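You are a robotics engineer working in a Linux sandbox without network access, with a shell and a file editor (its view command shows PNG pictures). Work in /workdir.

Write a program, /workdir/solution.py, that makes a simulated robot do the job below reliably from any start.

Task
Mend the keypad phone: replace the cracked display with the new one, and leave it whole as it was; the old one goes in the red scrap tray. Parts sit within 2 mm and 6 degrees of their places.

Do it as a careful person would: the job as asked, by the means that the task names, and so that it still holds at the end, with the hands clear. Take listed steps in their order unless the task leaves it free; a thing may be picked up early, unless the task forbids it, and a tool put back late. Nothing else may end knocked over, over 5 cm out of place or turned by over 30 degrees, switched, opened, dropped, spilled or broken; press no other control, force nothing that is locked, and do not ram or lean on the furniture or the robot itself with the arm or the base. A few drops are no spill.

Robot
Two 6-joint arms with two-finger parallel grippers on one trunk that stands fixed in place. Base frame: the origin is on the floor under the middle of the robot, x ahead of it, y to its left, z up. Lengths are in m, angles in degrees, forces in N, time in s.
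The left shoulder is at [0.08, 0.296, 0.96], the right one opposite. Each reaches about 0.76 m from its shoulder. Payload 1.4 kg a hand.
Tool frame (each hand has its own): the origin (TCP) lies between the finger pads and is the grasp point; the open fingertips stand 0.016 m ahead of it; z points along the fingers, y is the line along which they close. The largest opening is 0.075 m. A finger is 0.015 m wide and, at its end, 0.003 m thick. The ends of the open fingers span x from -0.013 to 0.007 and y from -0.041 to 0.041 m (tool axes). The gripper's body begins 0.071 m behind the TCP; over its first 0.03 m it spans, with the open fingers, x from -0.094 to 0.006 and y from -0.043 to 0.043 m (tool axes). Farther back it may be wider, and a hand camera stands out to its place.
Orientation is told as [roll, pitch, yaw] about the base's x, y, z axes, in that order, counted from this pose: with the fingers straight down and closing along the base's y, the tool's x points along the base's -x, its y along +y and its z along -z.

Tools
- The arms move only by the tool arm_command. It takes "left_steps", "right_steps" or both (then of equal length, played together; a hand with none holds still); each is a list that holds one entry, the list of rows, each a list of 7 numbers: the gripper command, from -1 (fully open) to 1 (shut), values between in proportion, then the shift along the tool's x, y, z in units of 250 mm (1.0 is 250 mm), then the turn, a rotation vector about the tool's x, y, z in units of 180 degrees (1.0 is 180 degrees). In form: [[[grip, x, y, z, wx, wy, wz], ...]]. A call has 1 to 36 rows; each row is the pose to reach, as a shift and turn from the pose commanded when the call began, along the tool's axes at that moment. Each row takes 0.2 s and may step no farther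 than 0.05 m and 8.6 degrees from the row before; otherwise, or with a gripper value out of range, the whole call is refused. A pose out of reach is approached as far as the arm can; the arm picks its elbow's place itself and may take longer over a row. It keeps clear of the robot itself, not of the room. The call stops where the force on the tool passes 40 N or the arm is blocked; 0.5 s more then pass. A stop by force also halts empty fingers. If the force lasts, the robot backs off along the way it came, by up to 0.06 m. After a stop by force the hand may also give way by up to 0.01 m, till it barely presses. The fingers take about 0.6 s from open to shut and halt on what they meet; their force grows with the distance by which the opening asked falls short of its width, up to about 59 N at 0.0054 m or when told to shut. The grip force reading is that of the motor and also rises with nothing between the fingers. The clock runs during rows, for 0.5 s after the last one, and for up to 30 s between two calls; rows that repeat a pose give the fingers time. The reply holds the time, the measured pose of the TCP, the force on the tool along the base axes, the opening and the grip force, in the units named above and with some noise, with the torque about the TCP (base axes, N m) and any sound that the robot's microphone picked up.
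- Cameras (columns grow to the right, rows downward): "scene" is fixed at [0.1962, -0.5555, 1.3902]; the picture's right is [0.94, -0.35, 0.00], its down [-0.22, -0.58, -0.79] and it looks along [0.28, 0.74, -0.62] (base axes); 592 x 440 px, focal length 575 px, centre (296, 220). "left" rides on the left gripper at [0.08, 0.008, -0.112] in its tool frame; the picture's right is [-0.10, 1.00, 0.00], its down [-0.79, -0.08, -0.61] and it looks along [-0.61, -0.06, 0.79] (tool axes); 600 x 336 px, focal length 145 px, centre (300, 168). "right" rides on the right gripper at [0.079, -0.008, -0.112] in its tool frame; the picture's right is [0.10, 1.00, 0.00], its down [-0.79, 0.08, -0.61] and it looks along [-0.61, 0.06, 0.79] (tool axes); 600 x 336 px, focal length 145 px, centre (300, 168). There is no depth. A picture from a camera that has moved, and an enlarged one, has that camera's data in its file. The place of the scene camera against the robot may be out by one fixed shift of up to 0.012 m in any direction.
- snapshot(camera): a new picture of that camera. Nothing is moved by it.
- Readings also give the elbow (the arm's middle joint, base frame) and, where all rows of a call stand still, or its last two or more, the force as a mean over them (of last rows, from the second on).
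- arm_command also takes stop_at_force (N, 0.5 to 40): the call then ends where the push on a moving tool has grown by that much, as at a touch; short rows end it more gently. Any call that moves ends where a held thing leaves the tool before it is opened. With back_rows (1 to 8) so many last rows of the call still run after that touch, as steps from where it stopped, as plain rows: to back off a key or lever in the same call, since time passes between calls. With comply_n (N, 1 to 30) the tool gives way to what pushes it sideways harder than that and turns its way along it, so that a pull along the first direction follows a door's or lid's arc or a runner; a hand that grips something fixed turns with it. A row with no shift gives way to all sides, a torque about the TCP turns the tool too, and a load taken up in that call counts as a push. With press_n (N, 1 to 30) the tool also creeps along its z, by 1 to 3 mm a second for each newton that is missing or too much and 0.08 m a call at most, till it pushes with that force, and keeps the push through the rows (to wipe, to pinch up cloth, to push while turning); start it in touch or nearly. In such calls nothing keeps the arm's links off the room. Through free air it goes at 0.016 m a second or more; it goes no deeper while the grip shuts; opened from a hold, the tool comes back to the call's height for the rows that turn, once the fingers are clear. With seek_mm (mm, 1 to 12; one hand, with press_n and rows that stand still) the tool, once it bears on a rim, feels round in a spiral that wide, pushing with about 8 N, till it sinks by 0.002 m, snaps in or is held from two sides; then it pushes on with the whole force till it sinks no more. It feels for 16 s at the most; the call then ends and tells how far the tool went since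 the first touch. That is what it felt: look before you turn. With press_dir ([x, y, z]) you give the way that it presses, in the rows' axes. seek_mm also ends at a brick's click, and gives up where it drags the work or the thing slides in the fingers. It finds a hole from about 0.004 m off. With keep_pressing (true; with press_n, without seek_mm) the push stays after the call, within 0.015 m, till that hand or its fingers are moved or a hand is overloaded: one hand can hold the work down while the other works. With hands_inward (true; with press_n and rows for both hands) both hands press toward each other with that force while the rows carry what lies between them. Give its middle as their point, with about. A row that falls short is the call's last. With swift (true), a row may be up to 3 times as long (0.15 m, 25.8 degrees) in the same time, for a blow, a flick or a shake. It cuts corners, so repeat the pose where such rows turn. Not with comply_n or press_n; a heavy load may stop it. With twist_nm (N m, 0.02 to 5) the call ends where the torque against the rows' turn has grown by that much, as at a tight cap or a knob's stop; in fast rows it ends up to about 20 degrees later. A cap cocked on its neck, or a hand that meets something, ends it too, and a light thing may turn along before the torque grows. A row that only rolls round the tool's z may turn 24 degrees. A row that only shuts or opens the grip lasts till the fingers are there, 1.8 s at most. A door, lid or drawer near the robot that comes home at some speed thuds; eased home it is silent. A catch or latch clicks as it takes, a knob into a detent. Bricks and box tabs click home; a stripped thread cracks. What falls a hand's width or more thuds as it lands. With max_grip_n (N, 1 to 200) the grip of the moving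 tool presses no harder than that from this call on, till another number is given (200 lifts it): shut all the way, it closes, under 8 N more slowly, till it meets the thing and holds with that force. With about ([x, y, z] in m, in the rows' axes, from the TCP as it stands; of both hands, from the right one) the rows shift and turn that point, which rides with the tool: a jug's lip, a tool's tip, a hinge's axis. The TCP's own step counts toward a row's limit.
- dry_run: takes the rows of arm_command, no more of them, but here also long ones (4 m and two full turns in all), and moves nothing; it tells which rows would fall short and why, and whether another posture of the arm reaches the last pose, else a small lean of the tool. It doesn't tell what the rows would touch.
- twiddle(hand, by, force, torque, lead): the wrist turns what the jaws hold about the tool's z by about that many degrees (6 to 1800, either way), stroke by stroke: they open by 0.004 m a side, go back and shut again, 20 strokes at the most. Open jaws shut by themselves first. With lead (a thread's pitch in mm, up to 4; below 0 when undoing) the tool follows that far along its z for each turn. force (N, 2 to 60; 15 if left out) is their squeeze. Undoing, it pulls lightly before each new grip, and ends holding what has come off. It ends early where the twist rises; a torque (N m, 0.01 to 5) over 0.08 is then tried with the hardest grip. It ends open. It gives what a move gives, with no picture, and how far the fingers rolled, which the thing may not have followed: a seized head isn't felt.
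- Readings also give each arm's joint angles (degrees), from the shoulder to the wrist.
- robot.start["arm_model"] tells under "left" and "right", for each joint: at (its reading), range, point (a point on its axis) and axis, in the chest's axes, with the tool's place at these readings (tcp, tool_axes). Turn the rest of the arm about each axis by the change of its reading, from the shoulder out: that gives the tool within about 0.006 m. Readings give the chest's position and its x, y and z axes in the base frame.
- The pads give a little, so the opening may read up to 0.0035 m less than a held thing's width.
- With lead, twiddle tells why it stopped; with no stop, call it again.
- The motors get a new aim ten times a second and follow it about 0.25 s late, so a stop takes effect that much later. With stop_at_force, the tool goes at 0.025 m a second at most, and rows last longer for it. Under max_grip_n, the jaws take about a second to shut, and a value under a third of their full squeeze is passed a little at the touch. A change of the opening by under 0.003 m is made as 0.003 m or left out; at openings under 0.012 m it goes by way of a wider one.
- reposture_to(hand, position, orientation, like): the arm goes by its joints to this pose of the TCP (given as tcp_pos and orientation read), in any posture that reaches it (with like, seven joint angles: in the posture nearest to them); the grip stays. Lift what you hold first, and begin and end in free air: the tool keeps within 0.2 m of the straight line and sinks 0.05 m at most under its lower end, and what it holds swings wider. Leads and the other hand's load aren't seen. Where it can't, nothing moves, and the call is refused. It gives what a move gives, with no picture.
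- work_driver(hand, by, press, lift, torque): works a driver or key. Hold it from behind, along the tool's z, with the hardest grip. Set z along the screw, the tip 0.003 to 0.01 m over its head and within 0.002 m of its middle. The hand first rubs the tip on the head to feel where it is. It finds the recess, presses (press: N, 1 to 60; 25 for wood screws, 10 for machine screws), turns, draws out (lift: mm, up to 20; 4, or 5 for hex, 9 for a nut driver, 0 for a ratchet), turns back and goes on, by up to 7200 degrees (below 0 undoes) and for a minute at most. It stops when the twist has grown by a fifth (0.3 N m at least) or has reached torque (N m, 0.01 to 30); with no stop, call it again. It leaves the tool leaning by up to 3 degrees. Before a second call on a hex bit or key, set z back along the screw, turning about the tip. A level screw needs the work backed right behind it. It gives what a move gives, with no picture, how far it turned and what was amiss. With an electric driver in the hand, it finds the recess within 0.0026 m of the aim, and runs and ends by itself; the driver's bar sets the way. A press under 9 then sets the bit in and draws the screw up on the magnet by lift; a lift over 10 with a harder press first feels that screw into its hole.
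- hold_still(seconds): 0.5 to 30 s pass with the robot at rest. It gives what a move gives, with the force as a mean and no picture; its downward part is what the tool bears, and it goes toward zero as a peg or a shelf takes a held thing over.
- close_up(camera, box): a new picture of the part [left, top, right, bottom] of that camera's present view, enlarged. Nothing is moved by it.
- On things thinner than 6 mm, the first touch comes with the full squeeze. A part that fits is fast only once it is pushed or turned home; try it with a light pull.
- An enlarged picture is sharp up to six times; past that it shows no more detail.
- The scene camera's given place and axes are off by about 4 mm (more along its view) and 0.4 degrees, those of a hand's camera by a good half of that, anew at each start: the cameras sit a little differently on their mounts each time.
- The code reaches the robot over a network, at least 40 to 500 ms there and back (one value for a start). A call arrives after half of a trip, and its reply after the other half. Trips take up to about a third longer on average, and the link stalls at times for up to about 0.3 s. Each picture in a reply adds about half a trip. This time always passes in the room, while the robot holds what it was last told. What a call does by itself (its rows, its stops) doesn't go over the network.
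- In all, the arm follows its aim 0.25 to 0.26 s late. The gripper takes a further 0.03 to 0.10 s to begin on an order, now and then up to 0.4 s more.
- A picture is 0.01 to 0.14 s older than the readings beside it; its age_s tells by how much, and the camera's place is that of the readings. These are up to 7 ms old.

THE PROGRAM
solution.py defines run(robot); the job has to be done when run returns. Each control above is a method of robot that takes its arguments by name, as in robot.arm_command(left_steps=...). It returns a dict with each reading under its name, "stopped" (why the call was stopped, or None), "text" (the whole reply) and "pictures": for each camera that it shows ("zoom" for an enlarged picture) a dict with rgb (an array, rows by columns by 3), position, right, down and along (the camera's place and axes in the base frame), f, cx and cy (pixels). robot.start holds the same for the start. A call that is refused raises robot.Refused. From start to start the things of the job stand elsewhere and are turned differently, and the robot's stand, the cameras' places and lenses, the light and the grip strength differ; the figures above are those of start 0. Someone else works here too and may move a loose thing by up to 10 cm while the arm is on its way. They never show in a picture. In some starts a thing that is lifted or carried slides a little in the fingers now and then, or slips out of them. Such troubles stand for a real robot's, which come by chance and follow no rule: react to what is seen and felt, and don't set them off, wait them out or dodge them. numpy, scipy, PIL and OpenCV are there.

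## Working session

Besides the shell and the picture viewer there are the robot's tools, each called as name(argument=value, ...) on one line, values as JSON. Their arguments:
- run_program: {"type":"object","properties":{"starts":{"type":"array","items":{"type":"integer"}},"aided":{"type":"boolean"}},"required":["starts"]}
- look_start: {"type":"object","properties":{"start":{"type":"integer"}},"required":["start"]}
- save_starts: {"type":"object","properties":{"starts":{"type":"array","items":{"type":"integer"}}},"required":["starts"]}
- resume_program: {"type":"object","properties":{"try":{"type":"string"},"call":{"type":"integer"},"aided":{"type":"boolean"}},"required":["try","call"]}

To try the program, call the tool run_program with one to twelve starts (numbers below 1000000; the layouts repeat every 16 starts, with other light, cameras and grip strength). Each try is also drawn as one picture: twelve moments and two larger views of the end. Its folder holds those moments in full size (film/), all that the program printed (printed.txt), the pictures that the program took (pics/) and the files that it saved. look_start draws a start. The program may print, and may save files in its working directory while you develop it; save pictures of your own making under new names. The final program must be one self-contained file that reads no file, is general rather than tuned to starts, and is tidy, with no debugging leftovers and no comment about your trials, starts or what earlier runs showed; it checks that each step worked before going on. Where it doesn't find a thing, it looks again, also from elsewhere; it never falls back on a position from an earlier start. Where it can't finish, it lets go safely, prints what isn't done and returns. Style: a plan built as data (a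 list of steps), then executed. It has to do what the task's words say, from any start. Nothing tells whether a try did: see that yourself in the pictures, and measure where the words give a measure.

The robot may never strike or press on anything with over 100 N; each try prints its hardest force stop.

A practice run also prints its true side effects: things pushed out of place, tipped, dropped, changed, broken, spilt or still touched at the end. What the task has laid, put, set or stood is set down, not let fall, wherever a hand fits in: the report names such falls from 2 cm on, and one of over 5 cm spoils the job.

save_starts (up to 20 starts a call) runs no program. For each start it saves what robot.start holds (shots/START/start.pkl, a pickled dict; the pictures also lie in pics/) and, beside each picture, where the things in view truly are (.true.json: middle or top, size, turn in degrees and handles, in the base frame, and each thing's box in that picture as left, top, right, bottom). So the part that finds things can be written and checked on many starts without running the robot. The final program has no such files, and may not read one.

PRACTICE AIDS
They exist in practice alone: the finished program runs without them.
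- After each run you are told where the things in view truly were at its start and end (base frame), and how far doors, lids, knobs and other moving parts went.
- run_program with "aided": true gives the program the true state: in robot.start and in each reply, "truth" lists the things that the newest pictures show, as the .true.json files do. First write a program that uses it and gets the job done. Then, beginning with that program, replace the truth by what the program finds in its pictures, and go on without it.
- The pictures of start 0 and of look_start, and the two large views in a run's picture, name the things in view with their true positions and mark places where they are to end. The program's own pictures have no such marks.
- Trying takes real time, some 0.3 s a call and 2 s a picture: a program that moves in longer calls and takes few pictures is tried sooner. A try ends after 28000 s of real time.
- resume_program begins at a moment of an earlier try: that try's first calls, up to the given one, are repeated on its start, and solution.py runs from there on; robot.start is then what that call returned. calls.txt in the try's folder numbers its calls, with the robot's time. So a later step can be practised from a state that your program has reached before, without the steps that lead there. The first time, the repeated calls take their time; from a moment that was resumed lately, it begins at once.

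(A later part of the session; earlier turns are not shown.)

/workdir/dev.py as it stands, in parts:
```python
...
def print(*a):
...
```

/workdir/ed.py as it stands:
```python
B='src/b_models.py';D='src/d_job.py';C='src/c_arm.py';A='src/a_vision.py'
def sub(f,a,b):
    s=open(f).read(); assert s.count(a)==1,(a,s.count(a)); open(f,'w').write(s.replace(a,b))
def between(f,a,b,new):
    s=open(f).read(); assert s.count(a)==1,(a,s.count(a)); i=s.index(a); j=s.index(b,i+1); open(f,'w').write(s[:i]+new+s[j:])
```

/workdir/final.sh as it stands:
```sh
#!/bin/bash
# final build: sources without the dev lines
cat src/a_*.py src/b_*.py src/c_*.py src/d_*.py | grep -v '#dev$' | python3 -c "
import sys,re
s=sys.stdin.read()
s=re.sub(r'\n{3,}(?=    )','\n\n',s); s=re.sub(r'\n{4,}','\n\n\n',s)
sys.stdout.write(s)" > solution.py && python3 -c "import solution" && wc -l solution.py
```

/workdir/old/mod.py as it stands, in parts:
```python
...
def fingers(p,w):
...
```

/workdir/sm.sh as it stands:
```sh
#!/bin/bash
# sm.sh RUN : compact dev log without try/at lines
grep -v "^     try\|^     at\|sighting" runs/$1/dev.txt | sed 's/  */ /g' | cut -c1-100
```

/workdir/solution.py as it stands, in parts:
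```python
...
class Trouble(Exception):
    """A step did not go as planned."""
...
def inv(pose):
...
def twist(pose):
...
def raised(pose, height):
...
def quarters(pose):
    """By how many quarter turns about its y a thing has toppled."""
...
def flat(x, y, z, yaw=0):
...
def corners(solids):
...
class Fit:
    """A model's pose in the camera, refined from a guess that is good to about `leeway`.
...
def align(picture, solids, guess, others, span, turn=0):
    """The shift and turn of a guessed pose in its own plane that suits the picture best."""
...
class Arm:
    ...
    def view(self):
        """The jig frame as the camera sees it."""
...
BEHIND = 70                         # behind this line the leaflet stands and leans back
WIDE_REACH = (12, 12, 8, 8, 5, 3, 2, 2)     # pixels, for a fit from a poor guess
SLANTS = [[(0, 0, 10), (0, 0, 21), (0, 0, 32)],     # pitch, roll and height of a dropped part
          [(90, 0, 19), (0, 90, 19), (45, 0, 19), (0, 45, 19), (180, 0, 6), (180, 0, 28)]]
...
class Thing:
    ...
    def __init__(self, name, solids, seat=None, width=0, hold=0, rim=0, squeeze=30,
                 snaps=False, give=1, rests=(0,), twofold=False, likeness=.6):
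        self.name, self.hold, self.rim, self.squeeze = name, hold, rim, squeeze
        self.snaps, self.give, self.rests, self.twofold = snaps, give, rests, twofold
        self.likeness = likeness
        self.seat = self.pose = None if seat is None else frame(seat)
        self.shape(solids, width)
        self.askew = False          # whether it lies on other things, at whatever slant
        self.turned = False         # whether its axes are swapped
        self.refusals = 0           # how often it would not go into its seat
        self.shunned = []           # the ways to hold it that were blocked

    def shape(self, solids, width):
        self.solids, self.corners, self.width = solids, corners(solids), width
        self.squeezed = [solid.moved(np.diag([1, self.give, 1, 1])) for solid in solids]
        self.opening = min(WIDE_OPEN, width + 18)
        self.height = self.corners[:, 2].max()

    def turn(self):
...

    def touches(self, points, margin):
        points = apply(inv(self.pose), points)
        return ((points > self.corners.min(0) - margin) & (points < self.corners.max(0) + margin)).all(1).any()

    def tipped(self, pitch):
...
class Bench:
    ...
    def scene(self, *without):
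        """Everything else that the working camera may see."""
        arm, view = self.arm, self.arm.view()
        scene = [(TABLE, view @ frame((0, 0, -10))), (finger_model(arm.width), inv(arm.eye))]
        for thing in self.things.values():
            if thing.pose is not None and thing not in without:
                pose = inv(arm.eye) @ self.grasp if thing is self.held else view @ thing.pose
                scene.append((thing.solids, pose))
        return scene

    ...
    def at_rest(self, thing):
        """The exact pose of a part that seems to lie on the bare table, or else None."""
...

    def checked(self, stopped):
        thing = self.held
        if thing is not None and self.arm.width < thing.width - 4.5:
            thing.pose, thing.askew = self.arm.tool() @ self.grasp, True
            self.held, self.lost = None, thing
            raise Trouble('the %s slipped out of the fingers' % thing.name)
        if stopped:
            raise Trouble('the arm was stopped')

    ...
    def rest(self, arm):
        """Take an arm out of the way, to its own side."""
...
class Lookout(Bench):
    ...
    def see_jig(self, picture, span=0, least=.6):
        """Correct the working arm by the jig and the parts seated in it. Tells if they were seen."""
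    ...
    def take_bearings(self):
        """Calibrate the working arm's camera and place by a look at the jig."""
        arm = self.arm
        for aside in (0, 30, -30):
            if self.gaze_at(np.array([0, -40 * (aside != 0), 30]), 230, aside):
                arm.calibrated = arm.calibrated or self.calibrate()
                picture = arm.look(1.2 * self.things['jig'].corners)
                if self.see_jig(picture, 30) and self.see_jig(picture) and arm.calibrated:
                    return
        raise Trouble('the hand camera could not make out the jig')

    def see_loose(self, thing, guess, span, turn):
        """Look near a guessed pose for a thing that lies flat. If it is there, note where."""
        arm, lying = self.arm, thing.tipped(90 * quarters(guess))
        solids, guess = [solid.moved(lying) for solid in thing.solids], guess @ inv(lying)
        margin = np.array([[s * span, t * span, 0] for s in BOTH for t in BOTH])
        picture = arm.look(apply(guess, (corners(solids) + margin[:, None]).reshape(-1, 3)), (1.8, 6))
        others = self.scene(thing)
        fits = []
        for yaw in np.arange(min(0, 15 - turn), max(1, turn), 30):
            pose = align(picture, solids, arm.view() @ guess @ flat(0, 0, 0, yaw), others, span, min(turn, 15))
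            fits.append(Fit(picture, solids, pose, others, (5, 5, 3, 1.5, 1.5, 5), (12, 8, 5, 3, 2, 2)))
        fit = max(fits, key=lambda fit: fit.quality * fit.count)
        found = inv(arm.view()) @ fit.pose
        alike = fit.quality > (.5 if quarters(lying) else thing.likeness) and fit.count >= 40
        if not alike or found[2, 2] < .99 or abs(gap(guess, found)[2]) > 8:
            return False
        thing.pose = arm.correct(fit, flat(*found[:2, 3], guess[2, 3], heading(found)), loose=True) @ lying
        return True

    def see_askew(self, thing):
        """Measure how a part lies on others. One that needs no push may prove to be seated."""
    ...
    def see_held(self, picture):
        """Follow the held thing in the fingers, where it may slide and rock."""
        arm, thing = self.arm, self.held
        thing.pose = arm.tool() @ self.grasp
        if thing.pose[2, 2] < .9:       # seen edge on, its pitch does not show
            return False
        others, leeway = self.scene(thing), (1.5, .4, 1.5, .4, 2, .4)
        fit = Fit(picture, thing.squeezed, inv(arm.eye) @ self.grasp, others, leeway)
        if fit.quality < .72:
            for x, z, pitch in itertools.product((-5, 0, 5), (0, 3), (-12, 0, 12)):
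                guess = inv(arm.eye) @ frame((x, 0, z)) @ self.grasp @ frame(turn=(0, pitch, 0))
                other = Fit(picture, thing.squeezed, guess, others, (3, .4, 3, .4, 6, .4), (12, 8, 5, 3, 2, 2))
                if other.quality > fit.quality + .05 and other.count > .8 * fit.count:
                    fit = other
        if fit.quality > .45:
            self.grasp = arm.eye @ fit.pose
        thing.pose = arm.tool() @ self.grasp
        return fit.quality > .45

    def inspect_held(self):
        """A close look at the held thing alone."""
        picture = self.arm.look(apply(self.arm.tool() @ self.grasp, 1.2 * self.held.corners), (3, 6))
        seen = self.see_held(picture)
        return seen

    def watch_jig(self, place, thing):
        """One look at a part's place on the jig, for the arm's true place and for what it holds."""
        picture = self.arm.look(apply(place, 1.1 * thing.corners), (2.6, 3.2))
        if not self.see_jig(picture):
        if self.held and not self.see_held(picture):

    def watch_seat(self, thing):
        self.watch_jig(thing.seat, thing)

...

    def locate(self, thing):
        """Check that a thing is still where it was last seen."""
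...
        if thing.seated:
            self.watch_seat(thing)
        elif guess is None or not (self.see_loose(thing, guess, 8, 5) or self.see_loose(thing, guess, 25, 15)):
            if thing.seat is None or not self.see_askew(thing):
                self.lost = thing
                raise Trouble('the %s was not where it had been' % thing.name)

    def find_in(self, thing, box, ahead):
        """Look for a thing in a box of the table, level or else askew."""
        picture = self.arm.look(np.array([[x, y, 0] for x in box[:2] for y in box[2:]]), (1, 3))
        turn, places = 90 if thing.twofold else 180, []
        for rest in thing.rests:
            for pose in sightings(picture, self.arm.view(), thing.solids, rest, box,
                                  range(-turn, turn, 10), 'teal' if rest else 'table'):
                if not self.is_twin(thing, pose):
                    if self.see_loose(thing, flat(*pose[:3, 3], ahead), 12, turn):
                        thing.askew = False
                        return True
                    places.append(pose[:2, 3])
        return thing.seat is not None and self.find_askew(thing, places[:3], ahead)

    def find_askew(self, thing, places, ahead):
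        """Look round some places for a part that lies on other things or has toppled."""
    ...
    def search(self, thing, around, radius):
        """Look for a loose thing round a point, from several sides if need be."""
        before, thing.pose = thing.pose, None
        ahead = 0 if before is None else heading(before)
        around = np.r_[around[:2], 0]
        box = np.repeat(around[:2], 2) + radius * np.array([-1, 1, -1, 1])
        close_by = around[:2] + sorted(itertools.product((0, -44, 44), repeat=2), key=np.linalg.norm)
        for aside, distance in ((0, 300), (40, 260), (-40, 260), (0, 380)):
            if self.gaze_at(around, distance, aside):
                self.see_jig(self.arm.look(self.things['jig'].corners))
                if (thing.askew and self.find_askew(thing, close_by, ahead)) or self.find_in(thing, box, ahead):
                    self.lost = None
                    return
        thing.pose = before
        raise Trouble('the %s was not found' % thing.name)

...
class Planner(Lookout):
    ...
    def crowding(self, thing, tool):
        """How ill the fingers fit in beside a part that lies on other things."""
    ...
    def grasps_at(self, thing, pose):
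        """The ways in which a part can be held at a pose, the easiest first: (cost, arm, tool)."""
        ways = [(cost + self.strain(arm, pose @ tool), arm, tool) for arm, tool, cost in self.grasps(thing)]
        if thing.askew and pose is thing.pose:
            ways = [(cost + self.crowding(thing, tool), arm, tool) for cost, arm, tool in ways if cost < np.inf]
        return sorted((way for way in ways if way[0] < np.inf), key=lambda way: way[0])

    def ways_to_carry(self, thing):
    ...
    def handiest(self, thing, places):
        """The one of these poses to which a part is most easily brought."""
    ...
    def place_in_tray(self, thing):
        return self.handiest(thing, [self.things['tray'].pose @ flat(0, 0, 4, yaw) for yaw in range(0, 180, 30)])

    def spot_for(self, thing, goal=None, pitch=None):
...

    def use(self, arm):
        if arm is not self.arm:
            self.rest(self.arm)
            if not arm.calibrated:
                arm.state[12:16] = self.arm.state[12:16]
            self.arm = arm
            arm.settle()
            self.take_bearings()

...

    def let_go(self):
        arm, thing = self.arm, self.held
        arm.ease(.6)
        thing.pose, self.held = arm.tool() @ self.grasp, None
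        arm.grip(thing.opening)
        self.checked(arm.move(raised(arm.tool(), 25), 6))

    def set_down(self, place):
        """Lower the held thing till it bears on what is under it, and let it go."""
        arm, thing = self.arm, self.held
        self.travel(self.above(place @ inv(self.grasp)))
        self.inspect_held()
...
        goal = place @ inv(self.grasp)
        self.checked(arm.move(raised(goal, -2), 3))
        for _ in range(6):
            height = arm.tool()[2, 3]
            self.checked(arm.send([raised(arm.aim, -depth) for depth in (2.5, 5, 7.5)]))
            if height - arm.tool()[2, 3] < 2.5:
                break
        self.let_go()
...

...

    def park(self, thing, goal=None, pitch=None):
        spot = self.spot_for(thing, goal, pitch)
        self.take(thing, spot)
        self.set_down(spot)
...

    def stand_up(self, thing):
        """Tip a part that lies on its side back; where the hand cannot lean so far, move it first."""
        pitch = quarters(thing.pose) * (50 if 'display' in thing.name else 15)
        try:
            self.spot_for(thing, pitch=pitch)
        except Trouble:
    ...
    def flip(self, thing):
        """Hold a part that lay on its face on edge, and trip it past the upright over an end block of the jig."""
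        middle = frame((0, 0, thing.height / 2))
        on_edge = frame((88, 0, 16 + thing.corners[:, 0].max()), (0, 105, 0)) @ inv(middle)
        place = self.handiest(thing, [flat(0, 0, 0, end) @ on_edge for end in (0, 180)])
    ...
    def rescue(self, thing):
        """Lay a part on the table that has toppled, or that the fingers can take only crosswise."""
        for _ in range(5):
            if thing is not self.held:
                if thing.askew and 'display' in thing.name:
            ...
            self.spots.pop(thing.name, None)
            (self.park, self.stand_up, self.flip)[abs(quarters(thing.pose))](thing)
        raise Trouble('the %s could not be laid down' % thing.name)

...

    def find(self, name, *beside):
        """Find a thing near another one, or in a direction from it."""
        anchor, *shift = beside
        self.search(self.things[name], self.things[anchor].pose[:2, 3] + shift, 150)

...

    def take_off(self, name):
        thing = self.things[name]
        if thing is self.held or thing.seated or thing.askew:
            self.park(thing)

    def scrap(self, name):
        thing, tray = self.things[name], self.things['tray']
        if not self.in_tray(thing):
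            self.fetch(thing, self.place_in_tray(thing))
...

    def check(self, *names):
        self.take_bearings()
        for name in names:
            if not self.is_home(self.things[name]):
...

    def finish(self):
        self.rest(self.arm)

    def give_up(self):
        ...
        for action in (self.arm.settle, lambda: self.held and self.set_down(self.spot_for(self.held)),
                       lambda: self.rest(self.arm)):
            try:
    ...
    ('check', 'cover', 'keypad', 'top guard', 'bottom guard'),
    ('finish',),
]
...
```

```bash
cd /workdir && cat > e1.py <<'EOF'
from ed import *
sub(D, '''        if not self.see_jig(picture):
            print('    jig not seen', round(self.quality, 2))  #dev
        if self.held and not self.see_held(picture):
            print('    held not seen', round(self.hquality, 2))  #dev
''', '''        self.see_jig(picture)
        if self.quality < .6: print('    jig not seen', round(self.quality, 2))  #dev
        if self.held:
            self.see_held(picture)
''')
sub(D, '''        if thing.pose[2, 2] < .9:       # seen edge on, its pitch does not show
            return False
''', '''        if thing.pose[2, 2] < .9:       # held on edge, its pitch does not show
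            return
''')
sub(D, '''            self.grasp = arm.eye @ fit.pose
        thing.pose = arm.tool() @ self.grasp
        return fit.quality > .45
''', '''            self.grasp = arm.eye @ fit.pose
            thing.pose = arm.tool() @ self.grasp
''')
sub(D, '''        seen = self.see_held(picture)
        print('   held', F(twist(inv(before) @ self.grasp)), round(self.hquality, 2))  #dev
        return seen
''', '''        self.see_held(picture)
        print('   held', F(twist(inv(before) @ self.grasp)), round(self.hquality, 2))  #dev
''')
sub(D, '''        return ((points > self.corners.min(0) - margin) & (points < self.corners.max(0) + margin)).all(1).any()
''', '''        low, high = self.corners.min(0) - margin, self.corners.max(0) + margin
        return ((points > low) & (points < high)).all(1).any()
''')
sub(D, "    def touches(self, points, margin):\n", '''    def touches(self, points, margin):
        """Whether any of these points is within a margin of the box round it."""
''')
sub(D, "        self.askew = False          # whether it lies on other things, at whatever slant", "        self.askew = False          # whether it has fallen, and may lie anyhow or on other things")
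sub(D, '''        self.height = self.corners[:, 2].max()
''', '''        self.half_length, self.height = self.corners[:, 0].max(), self.corners[:, 2].max()
        self.slender = self.height > self.half_length
''')
sub(D, '''    def checked(self, stopped):
''', '''    def checked(self, stopped):
        """Make sure that a move has ended well, with the part still in the fingers."""
''')
sub(D, '''        """Everything else that the working camera may see."""
''', '''        """Everything else that the working camera may see; the table is sunk so as to hide no edge."""
''')
sub(D, '''            pose = align(picture, solids, arm.view() @ guess @ flat(0, 0, 0, yaw), others, span, min(turn, 15))
''', '''            start = arm.view() @ guess @ flat(0, 0, 0, yaw)
            pose = align(picture, solids, start, others, span, min(turn, 15))
''')
sub(D, '''                other = Fit(picture, thing.squeezed, guess, others, (3, .4, 3, .4, 6, .4), (12, 8, 5, 3, 2, 2))
''', '''                other = Fit(picture, thing.squeezed, guess, others, (3, .4, 3, .4, 6, .4), FAIR_REACH)
''')
sub(D, "(5, 5, 3, 1.5, 1.5, 5), (12, 8, 5, 3, 2, 2))", "(5, 5, 3, 1.5, 1.5, 5), FAIR_REACH)")
sub(D, "WIDE_REACH = (12, 12, 8, 8, 5, 3, 2, 2)     # pixels, for a fit from a poor guess\n", "FAIR_REACH = (12, 8, 5, 3, 2, 2)            # pixels, for a fit from a fair guess\nWIDE_REACH = (12, 12, 8, 8, 5, 3, 2, 2)     # and from a poor one\n")
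between(D, "    def locate(self, thing):", "    def find_in(", '''    def locate(self, thing):
        """Check that a thing is still where it was last seen."""
        if thing.seated:
            self.watch_seat(thing)
            return
        guess = self.at_rest(thing) if thing.askew else thing.pose
        if guess is not None and (self.see_loose(thing, guess, 8, 5) or self.see_loose(thing, guess, 25, 15)):
            return
        if thing.seat is None or not self.see_askew(thing):
            self.lost = thing
            raise Trouble('the %s was not where it had been' % thing.name)

''')
sub(D, '''                if (thing.askew and self.find_askew(thing, close_by, ahead)) or self.find_in(thing, box, ahead):
''', '''                fallen = thing.askew and self.find_askew(thing, close_by, ahead)
                if fallen or self.find_in(thing, box, ahead):
''')
sub(D, '''            ways = [(cost + self.crowding(thing, tool), arm, tool) for cost, arm, tool in ways if cost < np.inf]
''', '''            ways = [(cost + self.crowding(thing, tool), arm, tool)
                    for cost, arm, tool in ways if cost < np.inf]
''')
sub(D, '''        return self.handiest(thing, [self.things['tray'].pose @ flat(0, 0, 4, yaw) for yaw in range(0, 180, 30)])
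''', '''        floor = raised(self.things['tray'].pose, 4)
        return self.handiest(thing, [floor @ flat(0, 0, 0, yaw) for yaw in range(0, 180, 30)])
''')
between(D, "    def stand_up(", "        try:", '''    def stand_up(self, thing):
        """Tip a toppled part back by a quarter; where the hand cannot lean so far, move it first."""
        toppled = quarters(thing.pose)
        pitch = 90 * toppled - np.sign(toppled) * (75 if thing.slender else 40)
''')
sub(D, '''"""Hold a part that lay on its face on edge, and trip it past the upright over an end block of the jig."""''',
 '''"""Turn up a part that lies on its face: held lightly on edge, it is tripped over an end block."""''')
sub(D, "16 + thing.corners[:, 0].max()", "16 + thing.half_length")
sub(D, '''            (self.park, self.stand_up, self.flip)[abs(quarters(thing.pose))](thing)
''', '''            if abs(quarters(thing.pose)) == 2 and not thing.slender:
                self.flip(thing)
            elif quarters(thing.pose):
                self.stand_up(thing)
            else:
                self.park(thing)
''')
sub(D, '''        for _ in range(5):
            if thing is not self.held:''', '''        for _ in range(6):
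            if thing is not self.held:''')
sub(D, '''    def use(self, arm):
''', '''    def use(self, arm):
        """Make an arm the working one."""
''')
sub(D, '''    def let_go(self):
''', '''    def let_go(self):
        """Release the held part where it bears, and rise from it."""
''')
sub(D, '''    def park(self, thing, goal=None, pitch=None):
''', '''    def park(self, thing, goal=None, pitch=None):
        """Put a part on a free spot of the table."""
''')
sub(D, '''    def take_off(self, name):
''', '''    def take_off(self, name):
        """Take a part off the phone and lay it aside."""
''')
sub(D, '''    def scrap(self, name):
''', '''    def scrap(self, name):
        """Lay a part in the tray."""
''')
sub(D, '''    def check(self, *names):
''', '''    def check(self, *names):
        """Look at the whole phone once more."""
''')
sub(D, '''    def finish(self):
        self.rest(self.arm)
''', '''    def withdraw(self):
        self.rest(self.arm)
''')
sub(D, "    ('finish',),", "    ('withdraw',),")
sub(D, "lambda: self.rest(self.arm)):", "self.withdraw):")
sub(D, '''"""Find a thing near another one, or in a direction from it."""''', '''"""Find a thing, searching round a point that is given by another thing and a shift from it."""''')
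sub(D, "    def find(self, name, *beside):", "    def find(self, name, anchor, *shift):")
sub(D, "        anchor, *shift = beside\n", "")
EOF
python3 e1.py; sed -i 's/finish/withdraw/g' sm.sh; ./final.sh; awk 'length>110 {print FNR": "length}' solution.py; sed -n '/^class Handler/,$p' solution.py
```

```text
1636 solution.py
class Handler(Planner):
    """Picks parts up, puts them down and seats them, and recovers those that went astray."""

    def use(self, arm):
        """Make an arm the working one."""
        if arm is not self.arm:
            self.rest(self.arm)
            if not arm.calibrated:
                arm.state[12:16] = self.arm.state[12:16]
            self.arm = arm
            arm.settle()
            self.take_bearings()

    def come_down(self, goal, look, limits):
        """Lower the hand to a pose till its fingertips are seen to be there. Tells if they got near.

        Moving fingers shake the joints loose, so open ones are closed a little before the look.
        """
        arm, opening, trim = self.arm, self.arm.opening, np.zeros(3)
        for attempt in range(7):
            if attempt:
                arm.opening = opening
                self.checked(arm.move(raised(frame(trim) @ goal(), 8), 6))
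            aim = goal()
            self.checked(arm.move(frame(trim) @ aim, 3))
            if self.held is None:
                arm.opening = opening - 8
                arm.ease(.45)
            miss = gap(aim @ TIPS, arm.tool() @ TIPS)
            trim = np.clip(trim - .3 * miss[:3], -2, 2)
            if (np.abs(miss) < 1.5 * np.array(limits)).all():
                look()
                miss = gap(goal() @ TIPS, arm.tool() @ TIPS)
                if (np.abs(miss) < limits).all():
                    break
        return np.abs(miss[:3]).max() < 4

    def pick(self, thing, tool):
        """Grip a part and lift it."""
        arm, depth = self.arm, thing.height - thing.hold
        self.travel(raised(thing.pose @ tool, 45), thing.opening)
        self.locate(thing)
        self.checked(arm.move(raised(thing.pose @ tool, 14), 10))
        self.locate(thing)
        limits = (2, 2, np.clip(.35 * depth, .5, 1.2), 2, 2, 2)
        if not self.come_down(lambda: thing.pose @ tool, lambda: self.locate(thing), limits):
            thing.shunned.append(tool)
            raise Trouble('the fingers could not get round the %s' % thing.name)
        arm.sounds = ''
        arm.grip(0, rows=7, max_grip_n=thing.squeeze)
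        miss = gap(thing.pose @ tool @ TIPS, arm.tool() @ TIPS)
        if not -3.5 < arm.width - thing.width < 1.2 or miss[2] > .7 * depth:
            if arm.width > thing.width + 1.2 and miss[2] > -.5:
                thing.hold += .4
            arm.grip(thing.opening)
            raise Trouble('the fingers missed the %s' % thing.name)
        self.held, self.grasp = thing, inv(tool) @ frame(-(inv(thing.pose)[:3, :3] @ miss[:3]) * [1, 0, 1])
        seated, aim, height = thing.seated, arm.aim, arm.tool()[2, 3]
        for lift in range(6, 85, 5):
            self.checked(arm.send([raised(aim, lift)] * 2))
            if arm.tool()[2, 3] > height + 4:
                break
        self.travel(self.above(thing.pose @ tool))
        self.inspect_held()
        if seated:
            self.watch_seat(self.things['body'])

    def let_go(self):
        """Release the held part where it bears, and rise from it."""
        arm, thing = self.arm, self.held
        arm.ease(.6)
        thing.pose, self.held = arm.tool() @ self.grasp, None
        arm.grip(thing.opening)
        self.checked(arm.move(raised(arm.tool(), 25), 6))

    def set_down(self, place):
        """Lower the held thing till it bears on what is under it, and let it go."""
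        arm, thing = self.arm, self.held
        self.travel(self.above(place @ inv(self.grasp)))
        self.inspect_held()
        self.checked(arm.move(raised(place @ inv(self.grasp), 12 if place[2, 2] > .99 else 20), 10))
        goal = place @ inv(self.grasp)
        self.checked(arm.move(raised(goal, -2), 3))
        for _ in range(6):
            height = arm.tool()[2, 3]
            self.checked(arm.send([raised(arm.aim, -depth) for depth in (2.5, 5, 7.5)]))
            if height - arm.tool()[2, 3] < 2.5:
                break
        self.let_go()
        thing.askew = place[2, 2] < .99
        if thing.askew:
            self.lost = thing
            self.search(thing, thing.pose[:3, 3], 60)
        else:
            thing.pose = flat(*thing.pose[:2, 3], place[2, 3], heading(thing.pose))
            self.locate(thing)

    def offer(self, feel):
        """Lower the held part lightly onto its seat. Tells if it has dropped in."""
        arm, thing = self.arm, self.held
        self.checked(arm.move(raised(thing.seat @ inv(self.grasp), thing.rim + 10), 6))
        self.watch_seat(thing)
        out = thing.seat[:2, 3] - arm.shoulder()
        hover = frame(np.r_[-.4 * out / np.linalg.norm(out), thing.rim + 2.5]) @ thing.seat
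        if not self.come_down(lambda: hover @ inv(self.grasp), lambda: self.watch_seat(thing),
                              (.8, .8, 2, 1, 1, 1)):
            return False
        if feel:
            arm.press(8, 3, seek_mm=2)
            self.checked(None)
        else:
            self.checked(arm.send([raised(arm.aim, -depth) for depth in np.arange(3, thing.rim + 17, 3)]))
        self.watch_seat(thing)
        miss = gap(thing.seat, thing.pose)
        propped = max(0, thing.rim - (inv(self.grasp) @ TIPS)[2, 3])    # by fingertips on the rim
        return (np.abs(miss[:3]) < ((1.3, 1.3, 2.6) if thing.snaps else (.95, .95, 1.4 + propped))).all()

    def insert(self):
        """Put the held part into its seat."""
        arm, thing = self.arm, self.held
        self.travel(self.above(thing.seat @ inv(self.grasp)))
        self.watch_seat(thing)
        arm.sounds, forces = '', [22, 30, 30]
        for attempt in range(8):
            dropped_in = self.offer(feel=attempt == 5)
            if dropped_in and thing.snaps and 'snap' not in arm.sounds:
                arm.press(forces.pop(0), 22)
                self.checked(None)
                self.watch_seat(thing)
            home = 'snap' in arm.sounds if thing.snaps else dropped_in
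            if home or not forces:
                break
        if not home:
            thing.refusals += 1
            raise Trouble('the %s would not go into its seat' % thing.name)
        self.let_go()
        if thing.snaps:
            thing.pose = thing.seat
        thing.askew = not (thing.snaps and self.is_home(thing))
        if thing.askew:
            thing.pose = thing.pose.copy()
            self.locate(thing)
        if not thing.seated:
            raise Trouble('the %s did not go home' % thing.name)

    def take(self, thing, goal):
        """Get a part into a hand that can carry it to a pose."""
        cost, arm, tool = self.easiest(self.ways_to_carry(thing), goal)
        if arm is None:
            raise Trouble('the %s is out of reach' % thing.name)
        if thing is not self.held:
            self.use(arm)
            self.pick(thing, tool)

    def park(self, thing, goal=None, pitch=None):
        """Put a part on a free spot of the table."""
        spot = self.spot_for(thing, goal, pitch)
        self.take(thing, spot)
        self.set_down(spot)

    def fetch(self, thing, goal):
        """Get a part ready to go to a pose, by way of the table if need be."""
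        if not self.direct(thing, goal):
            self.park(thing, goal)
        self.take(thing, goal)

    def stand_up(self, thing):
        """Tip a toppled part back by a quarter; where the hand cannot lean so far, move it first."""
        toppled = quarters(thing.pose)
        pitch = 90 * toppled - np.sign(toppled) * (75 if thing.slender else 40)
        try:
            self.spot_for(thing, pitch=pitch)
        except Trouble:
            self.park(thing, flat(0, -120, 0) @ thing.tipped(pitch))
        else:
            self.park(thing, pitch=pitch)

    def flip(self, thing):
        """Turn up a part that lies on its face: held lightly on edge, it is tripped over an end block."""
        middle = frame((0, 0, thing.height / 2))
        on_edge = frame((88, 0, 16 + thing.half_length), (0, 105, 0)) @ inv(middle)
        place = self.handiest(thing, [flat(0, 0, 0, end) @ on_edge for end in (0, 180)])
        self.fetch(thing, place)
        arm, start = self.arm, place @ inv(self.grasp)
        self.travel(start)
        self.watch_jig(place, thing)
        self.checked(arm.move(start, 3))
        arm.grip(0, max_grip_n=3)
        for share in (.2, .35, .45):
            self.checked(arm.move(frame(place[:3, 3] * [-share, 0, 0]) @ start, 3))
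        arm.grip(0, max_grip_n=thing.squeeze)
        self.grasp = self.grasp @ middle @ frame(turn=(0, -35, 0)) @ inv(middle)
        self.park(thing, pitch=67)

    def rescue(self, thing):
        """Lay a part on the table that has toppled, or that the fingers can take only crosswise."""
        for _ in range(6):
            if thing is not self.held:
                if thing.askew and 'display' in thing.name:
                    self.choose_sides(thing)
                elif thing.turned:
                    thing.turn()
                if 'cracked' in thing.name and abs(quarters(thing.pose)) == 2:
                    thing.turn_over()
            if not (thing.turned or quarters(thing.pose)):
                return
            self.spots.pop(thing.name, None)
            if abs(quarters(thing.pose)) == 2 and not thing.slender:
                self.flip(thing)
            elif quarters(thing.pose):
                self.stand_up(thing)
            else:
                self.park(thing)
        raise Trouble('the %s could not be laid down' % thing.name)

    def recover(self):
        """Get the hand up and away from whatever went wrong, and find what has gone astray."""
        arm = self.arm
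        arm.settle()
        if self.held is None and arm.opening == 0:
            arm.grip(min(WIDE_OPEN, arm.width + 15))
        self.travel(self.above(arm.tool()))
        if self.lost is not None:
            self.search(self.lost, self.lost.pose[:3, 3], 130)
        for thing in self.things.values():
            if thing.askew or thing.turned:
                self.rescue(thing)


# ---------------------------------------------------------------- the job

class Repair(Handler):
    """The steps of the plan. Each may be repeated until it has worked."""

    def find_phone(self):
        """Search the table for the phone, and move the arm's frame to its jig."""
        arm, phone = self.arm, self.assembly(*self.seated())
        self.rest(self.arms[1])
        for x, y in ((430, 100), (480, -80), (480, 280), (330, 100)):
            if not self.gaze_at(np.array([x, y, TABLE_HEIGHTS[0]]), 340):
                continue
            picture, start = self.snapshot(), copy.deepcopy((arm.state, arm.doubt))
            for height in TABLE_HEIGHTS:
                for pose in sightings(picture, arm.view(), phone, height, (200, 700, y - 300, y + 300),
                                      range(0, 360, 15), count=3, grain=3):
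                    arm.state[12:16] = np.r_[inv(pose)[:3, 3], heading(inv(pose))]
                    arm.doubt[12:16, 12:16] = np.diag([100, 100, 10, 10]) ** 2
                    if self.see_jig(arm.look(1.2 * corners(phone)), 20, least=.7):
                        return
                    arm.state, arm.doubt = copy.deepcopy(start)
        raise Trouble('the phone was not found')

    def find(self, name, anchor, *shift):
        """Find a thing, searching round a point that is given by another thing and a shift from it."""
        self.search(self.things[name], self.things[anchor].pose[:2, 3] + shift, 150)

    def make_room(self):
        """Keep a spot on the table for every part that will have to be put down."""
        self.map_table()
        self.arms[1].state[12:16] = self.arm.state[12:16]
        old, new = self.things['cracked display'], self.things['new display']
        for thing, goal in ((old, self.place_in_tray(old)), (new, new.seat)):
            if not self.direct(thing, goal):
                self.spot_for(thing, goal)
        for name in ('cover', 'bottom guard', 'keypad', 'top guard', 'retainer'):
            self.spot_for(self.things[name])

    def take_off(self, name):
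        """Take a part off the phone and lay it aside."""
        thing = self.things[name]
        if thing is self.held or thing.seated or thing.askew:
            self.park(thing)

    def scrap(self, name):
        """Lay a part in the tray."""
        thing, tray = self.things[name], self.things['tray']
        if not self.in_tray(thing):
            self.fetch(thing, self.place_in_tray(thing))
            self.travel(self.above(self.place_in_tray(thing) @ inv(self.grasp)))
            self.locate(tray)
            self.set_down(self.place_in_tray(thing))
        if not self.in_tray(thing):
            raise Trouble('the %s did not end up in the tray' % name)
        self.spots.pop(name, None)

    def put_on(self, name, *over):
        """Seat a part. If it has refused, begin afresh; if it did so twice, also with the one below."""
        thing = self.things[name]
        if thing is self.held and thing.refusals:
            self.take_off(name)
        for below in over:
            if thing.refusals == 2 or not self.things[below].seated:
                self.fetch(self.things[below], self.things[below].seat)
                self.insert()
        if not thing.seated:
            self.fetch(thing, thing.seat)
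            self.insert()
        self.spots.pop(name, None)

    def check(self, *names):
        """Look at the whole phone once more."""
        self.take_bearings()
        for name in names:
            if not self.is_home(self.things[name]):
                raise Trouble('the %s does not show in its seat' % name)

    def withdraw(self):
        self.rest(self.arm)

    def give_up(self):
        """Put down what is held and take the hand away, as far as that can be done."""
        for action in (self.arm.settle, lambda: self.held and self.set_down(self.spot_for(self.held)),
                       self.withdraw):
            try:
                action()
            except (Trouble, self.robot.Refused) as trouble:
                print('While giving up:', trouble)


ATTEMPTS = 10
PLAN = [
    ('find_phone',),
    ('take_bearings',),
    ('find', 'board', 'jig', -170, -40),
    ('find', 'new display', 'board', 0, 0),
    ('find', 'tray', 'jig', 280, 0),
    ('make_room',),
    ('take_off', 'top guard'),
    ('take_off', 'bottom guard'),
    ('take_off', 'cover'),
    ('take_off', 'keypad'),
    ('take_off', 'retainer'),
    ('scrap', 'cracked display'),
    ('put_on', 'new display'),
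    ('put_on', 'retainer', 'new display'),
    ('put_on', 'keypad'),
    ('put_on', 'cover', 'keypad'),
    ('put_on', 'top guard'),
    ('put_on', 'bottom guard'),
    ('check', 'cover', 'keypad', 'top guard', 'bottom guard'),
    ('withdraw',),
]


def carry_out(repair, action, *names):
    """Do a step of the plan, recovering and trying again after trouble. Tells if it worked."""
    for attempt in range(ATTEMPTS):
        try:
            if attempt:
                repair.recover()
            getattr(repair, action)(*names)
            return True
        except (Trouble, repair.robot.Refused) as trouble:
            print('Trouble in %s: %s' % (wording(action, *names), trouble))
    return False


def wording(action, *names):
    return ' '.join([action.replace('_', ' '), *names[:1]])


def run(robot):
    repair = Repair(robot)
    for number, step in enumerate(PLAN):
        if not carry_out(repair, *step):
            repair.give_up()
            print('Not done:', '; '.join(wording(*step) for step in PLAN[number:]))
            return
    print('Done: the phone is whole with the new display, and the cracked one is in the tray.')
```

```bash
cd /workdir && ls && cat mk.sh final.sh sm.sh && wc -l src/*.py solution.py
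```

```text
_x.py
all_scene.png
dev.py
e1.py
ed.py
final.sh
fits.py
lg.py
m.png
m2.png
mk.sh
mont.py
o1.txt
o2.txt
old
pc.py
pics
plot.py
refac.py
rp.py
rs.py
runs
sends.pkl
sends.py
shots
shots.py
sm.sh
solution.py
src
start0
t1.py
t10.py
t11.py
t12.py
t13.py
t14.py
t15.py
t16.py
t17.py
t18.py
t19.py
t2.py
t20.py
t21.py
t22.py
t23.py
t24.py
t25.py
t26.py
t27.py
t3.py
t4.py
t5.py
t6.py
t7.py
t8.py
t9.py
t_search.py
tp.py
tp2.py
tp3.py
x1.py
x10.py
x11.py
x12.py
x2.py
x3.py
x4.py
x5.py
x6.py
x7.py
x8.py
x9.py
#!/bin/bash
# ./mk.sh [extra.py]  dev build
cat src/a_*.py src/b_*.py src/c_*.py $(ls src/d_*.py 2>/dev/null) dev.py $1 > solution.py && python3 -c "import solution"
#!/bin/bash
# final build: sources without the dev lines
cat src/a_*.py src/b_*.py src/c_*.py src/d_*.py | grep -v '#dev$' | python3 -c "
import sys,re
s=sys.stdin.read()
s=re.sub(r'\n{3,}(?=    )','\n\n',s); s=re.sub(r'\n{4,}','\n\n\n',s)
sys.stdout.write(s)" > solution.py && python3 -c "import solution" && wc -l solution.py
#!/bin/bash
# sm.sh RUN : compact dev log without try/at lines
grep -v "^     try\|^     at\|sighting" runs/$1/dev.txt | sed 's/  */ /g' | cut -c1-100
   359 src/a_vision.py
   104 src/b_models.py
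   232 src/c_arm.py
   989 src/d_job.py
  1636 solution.py
  3320 total
```

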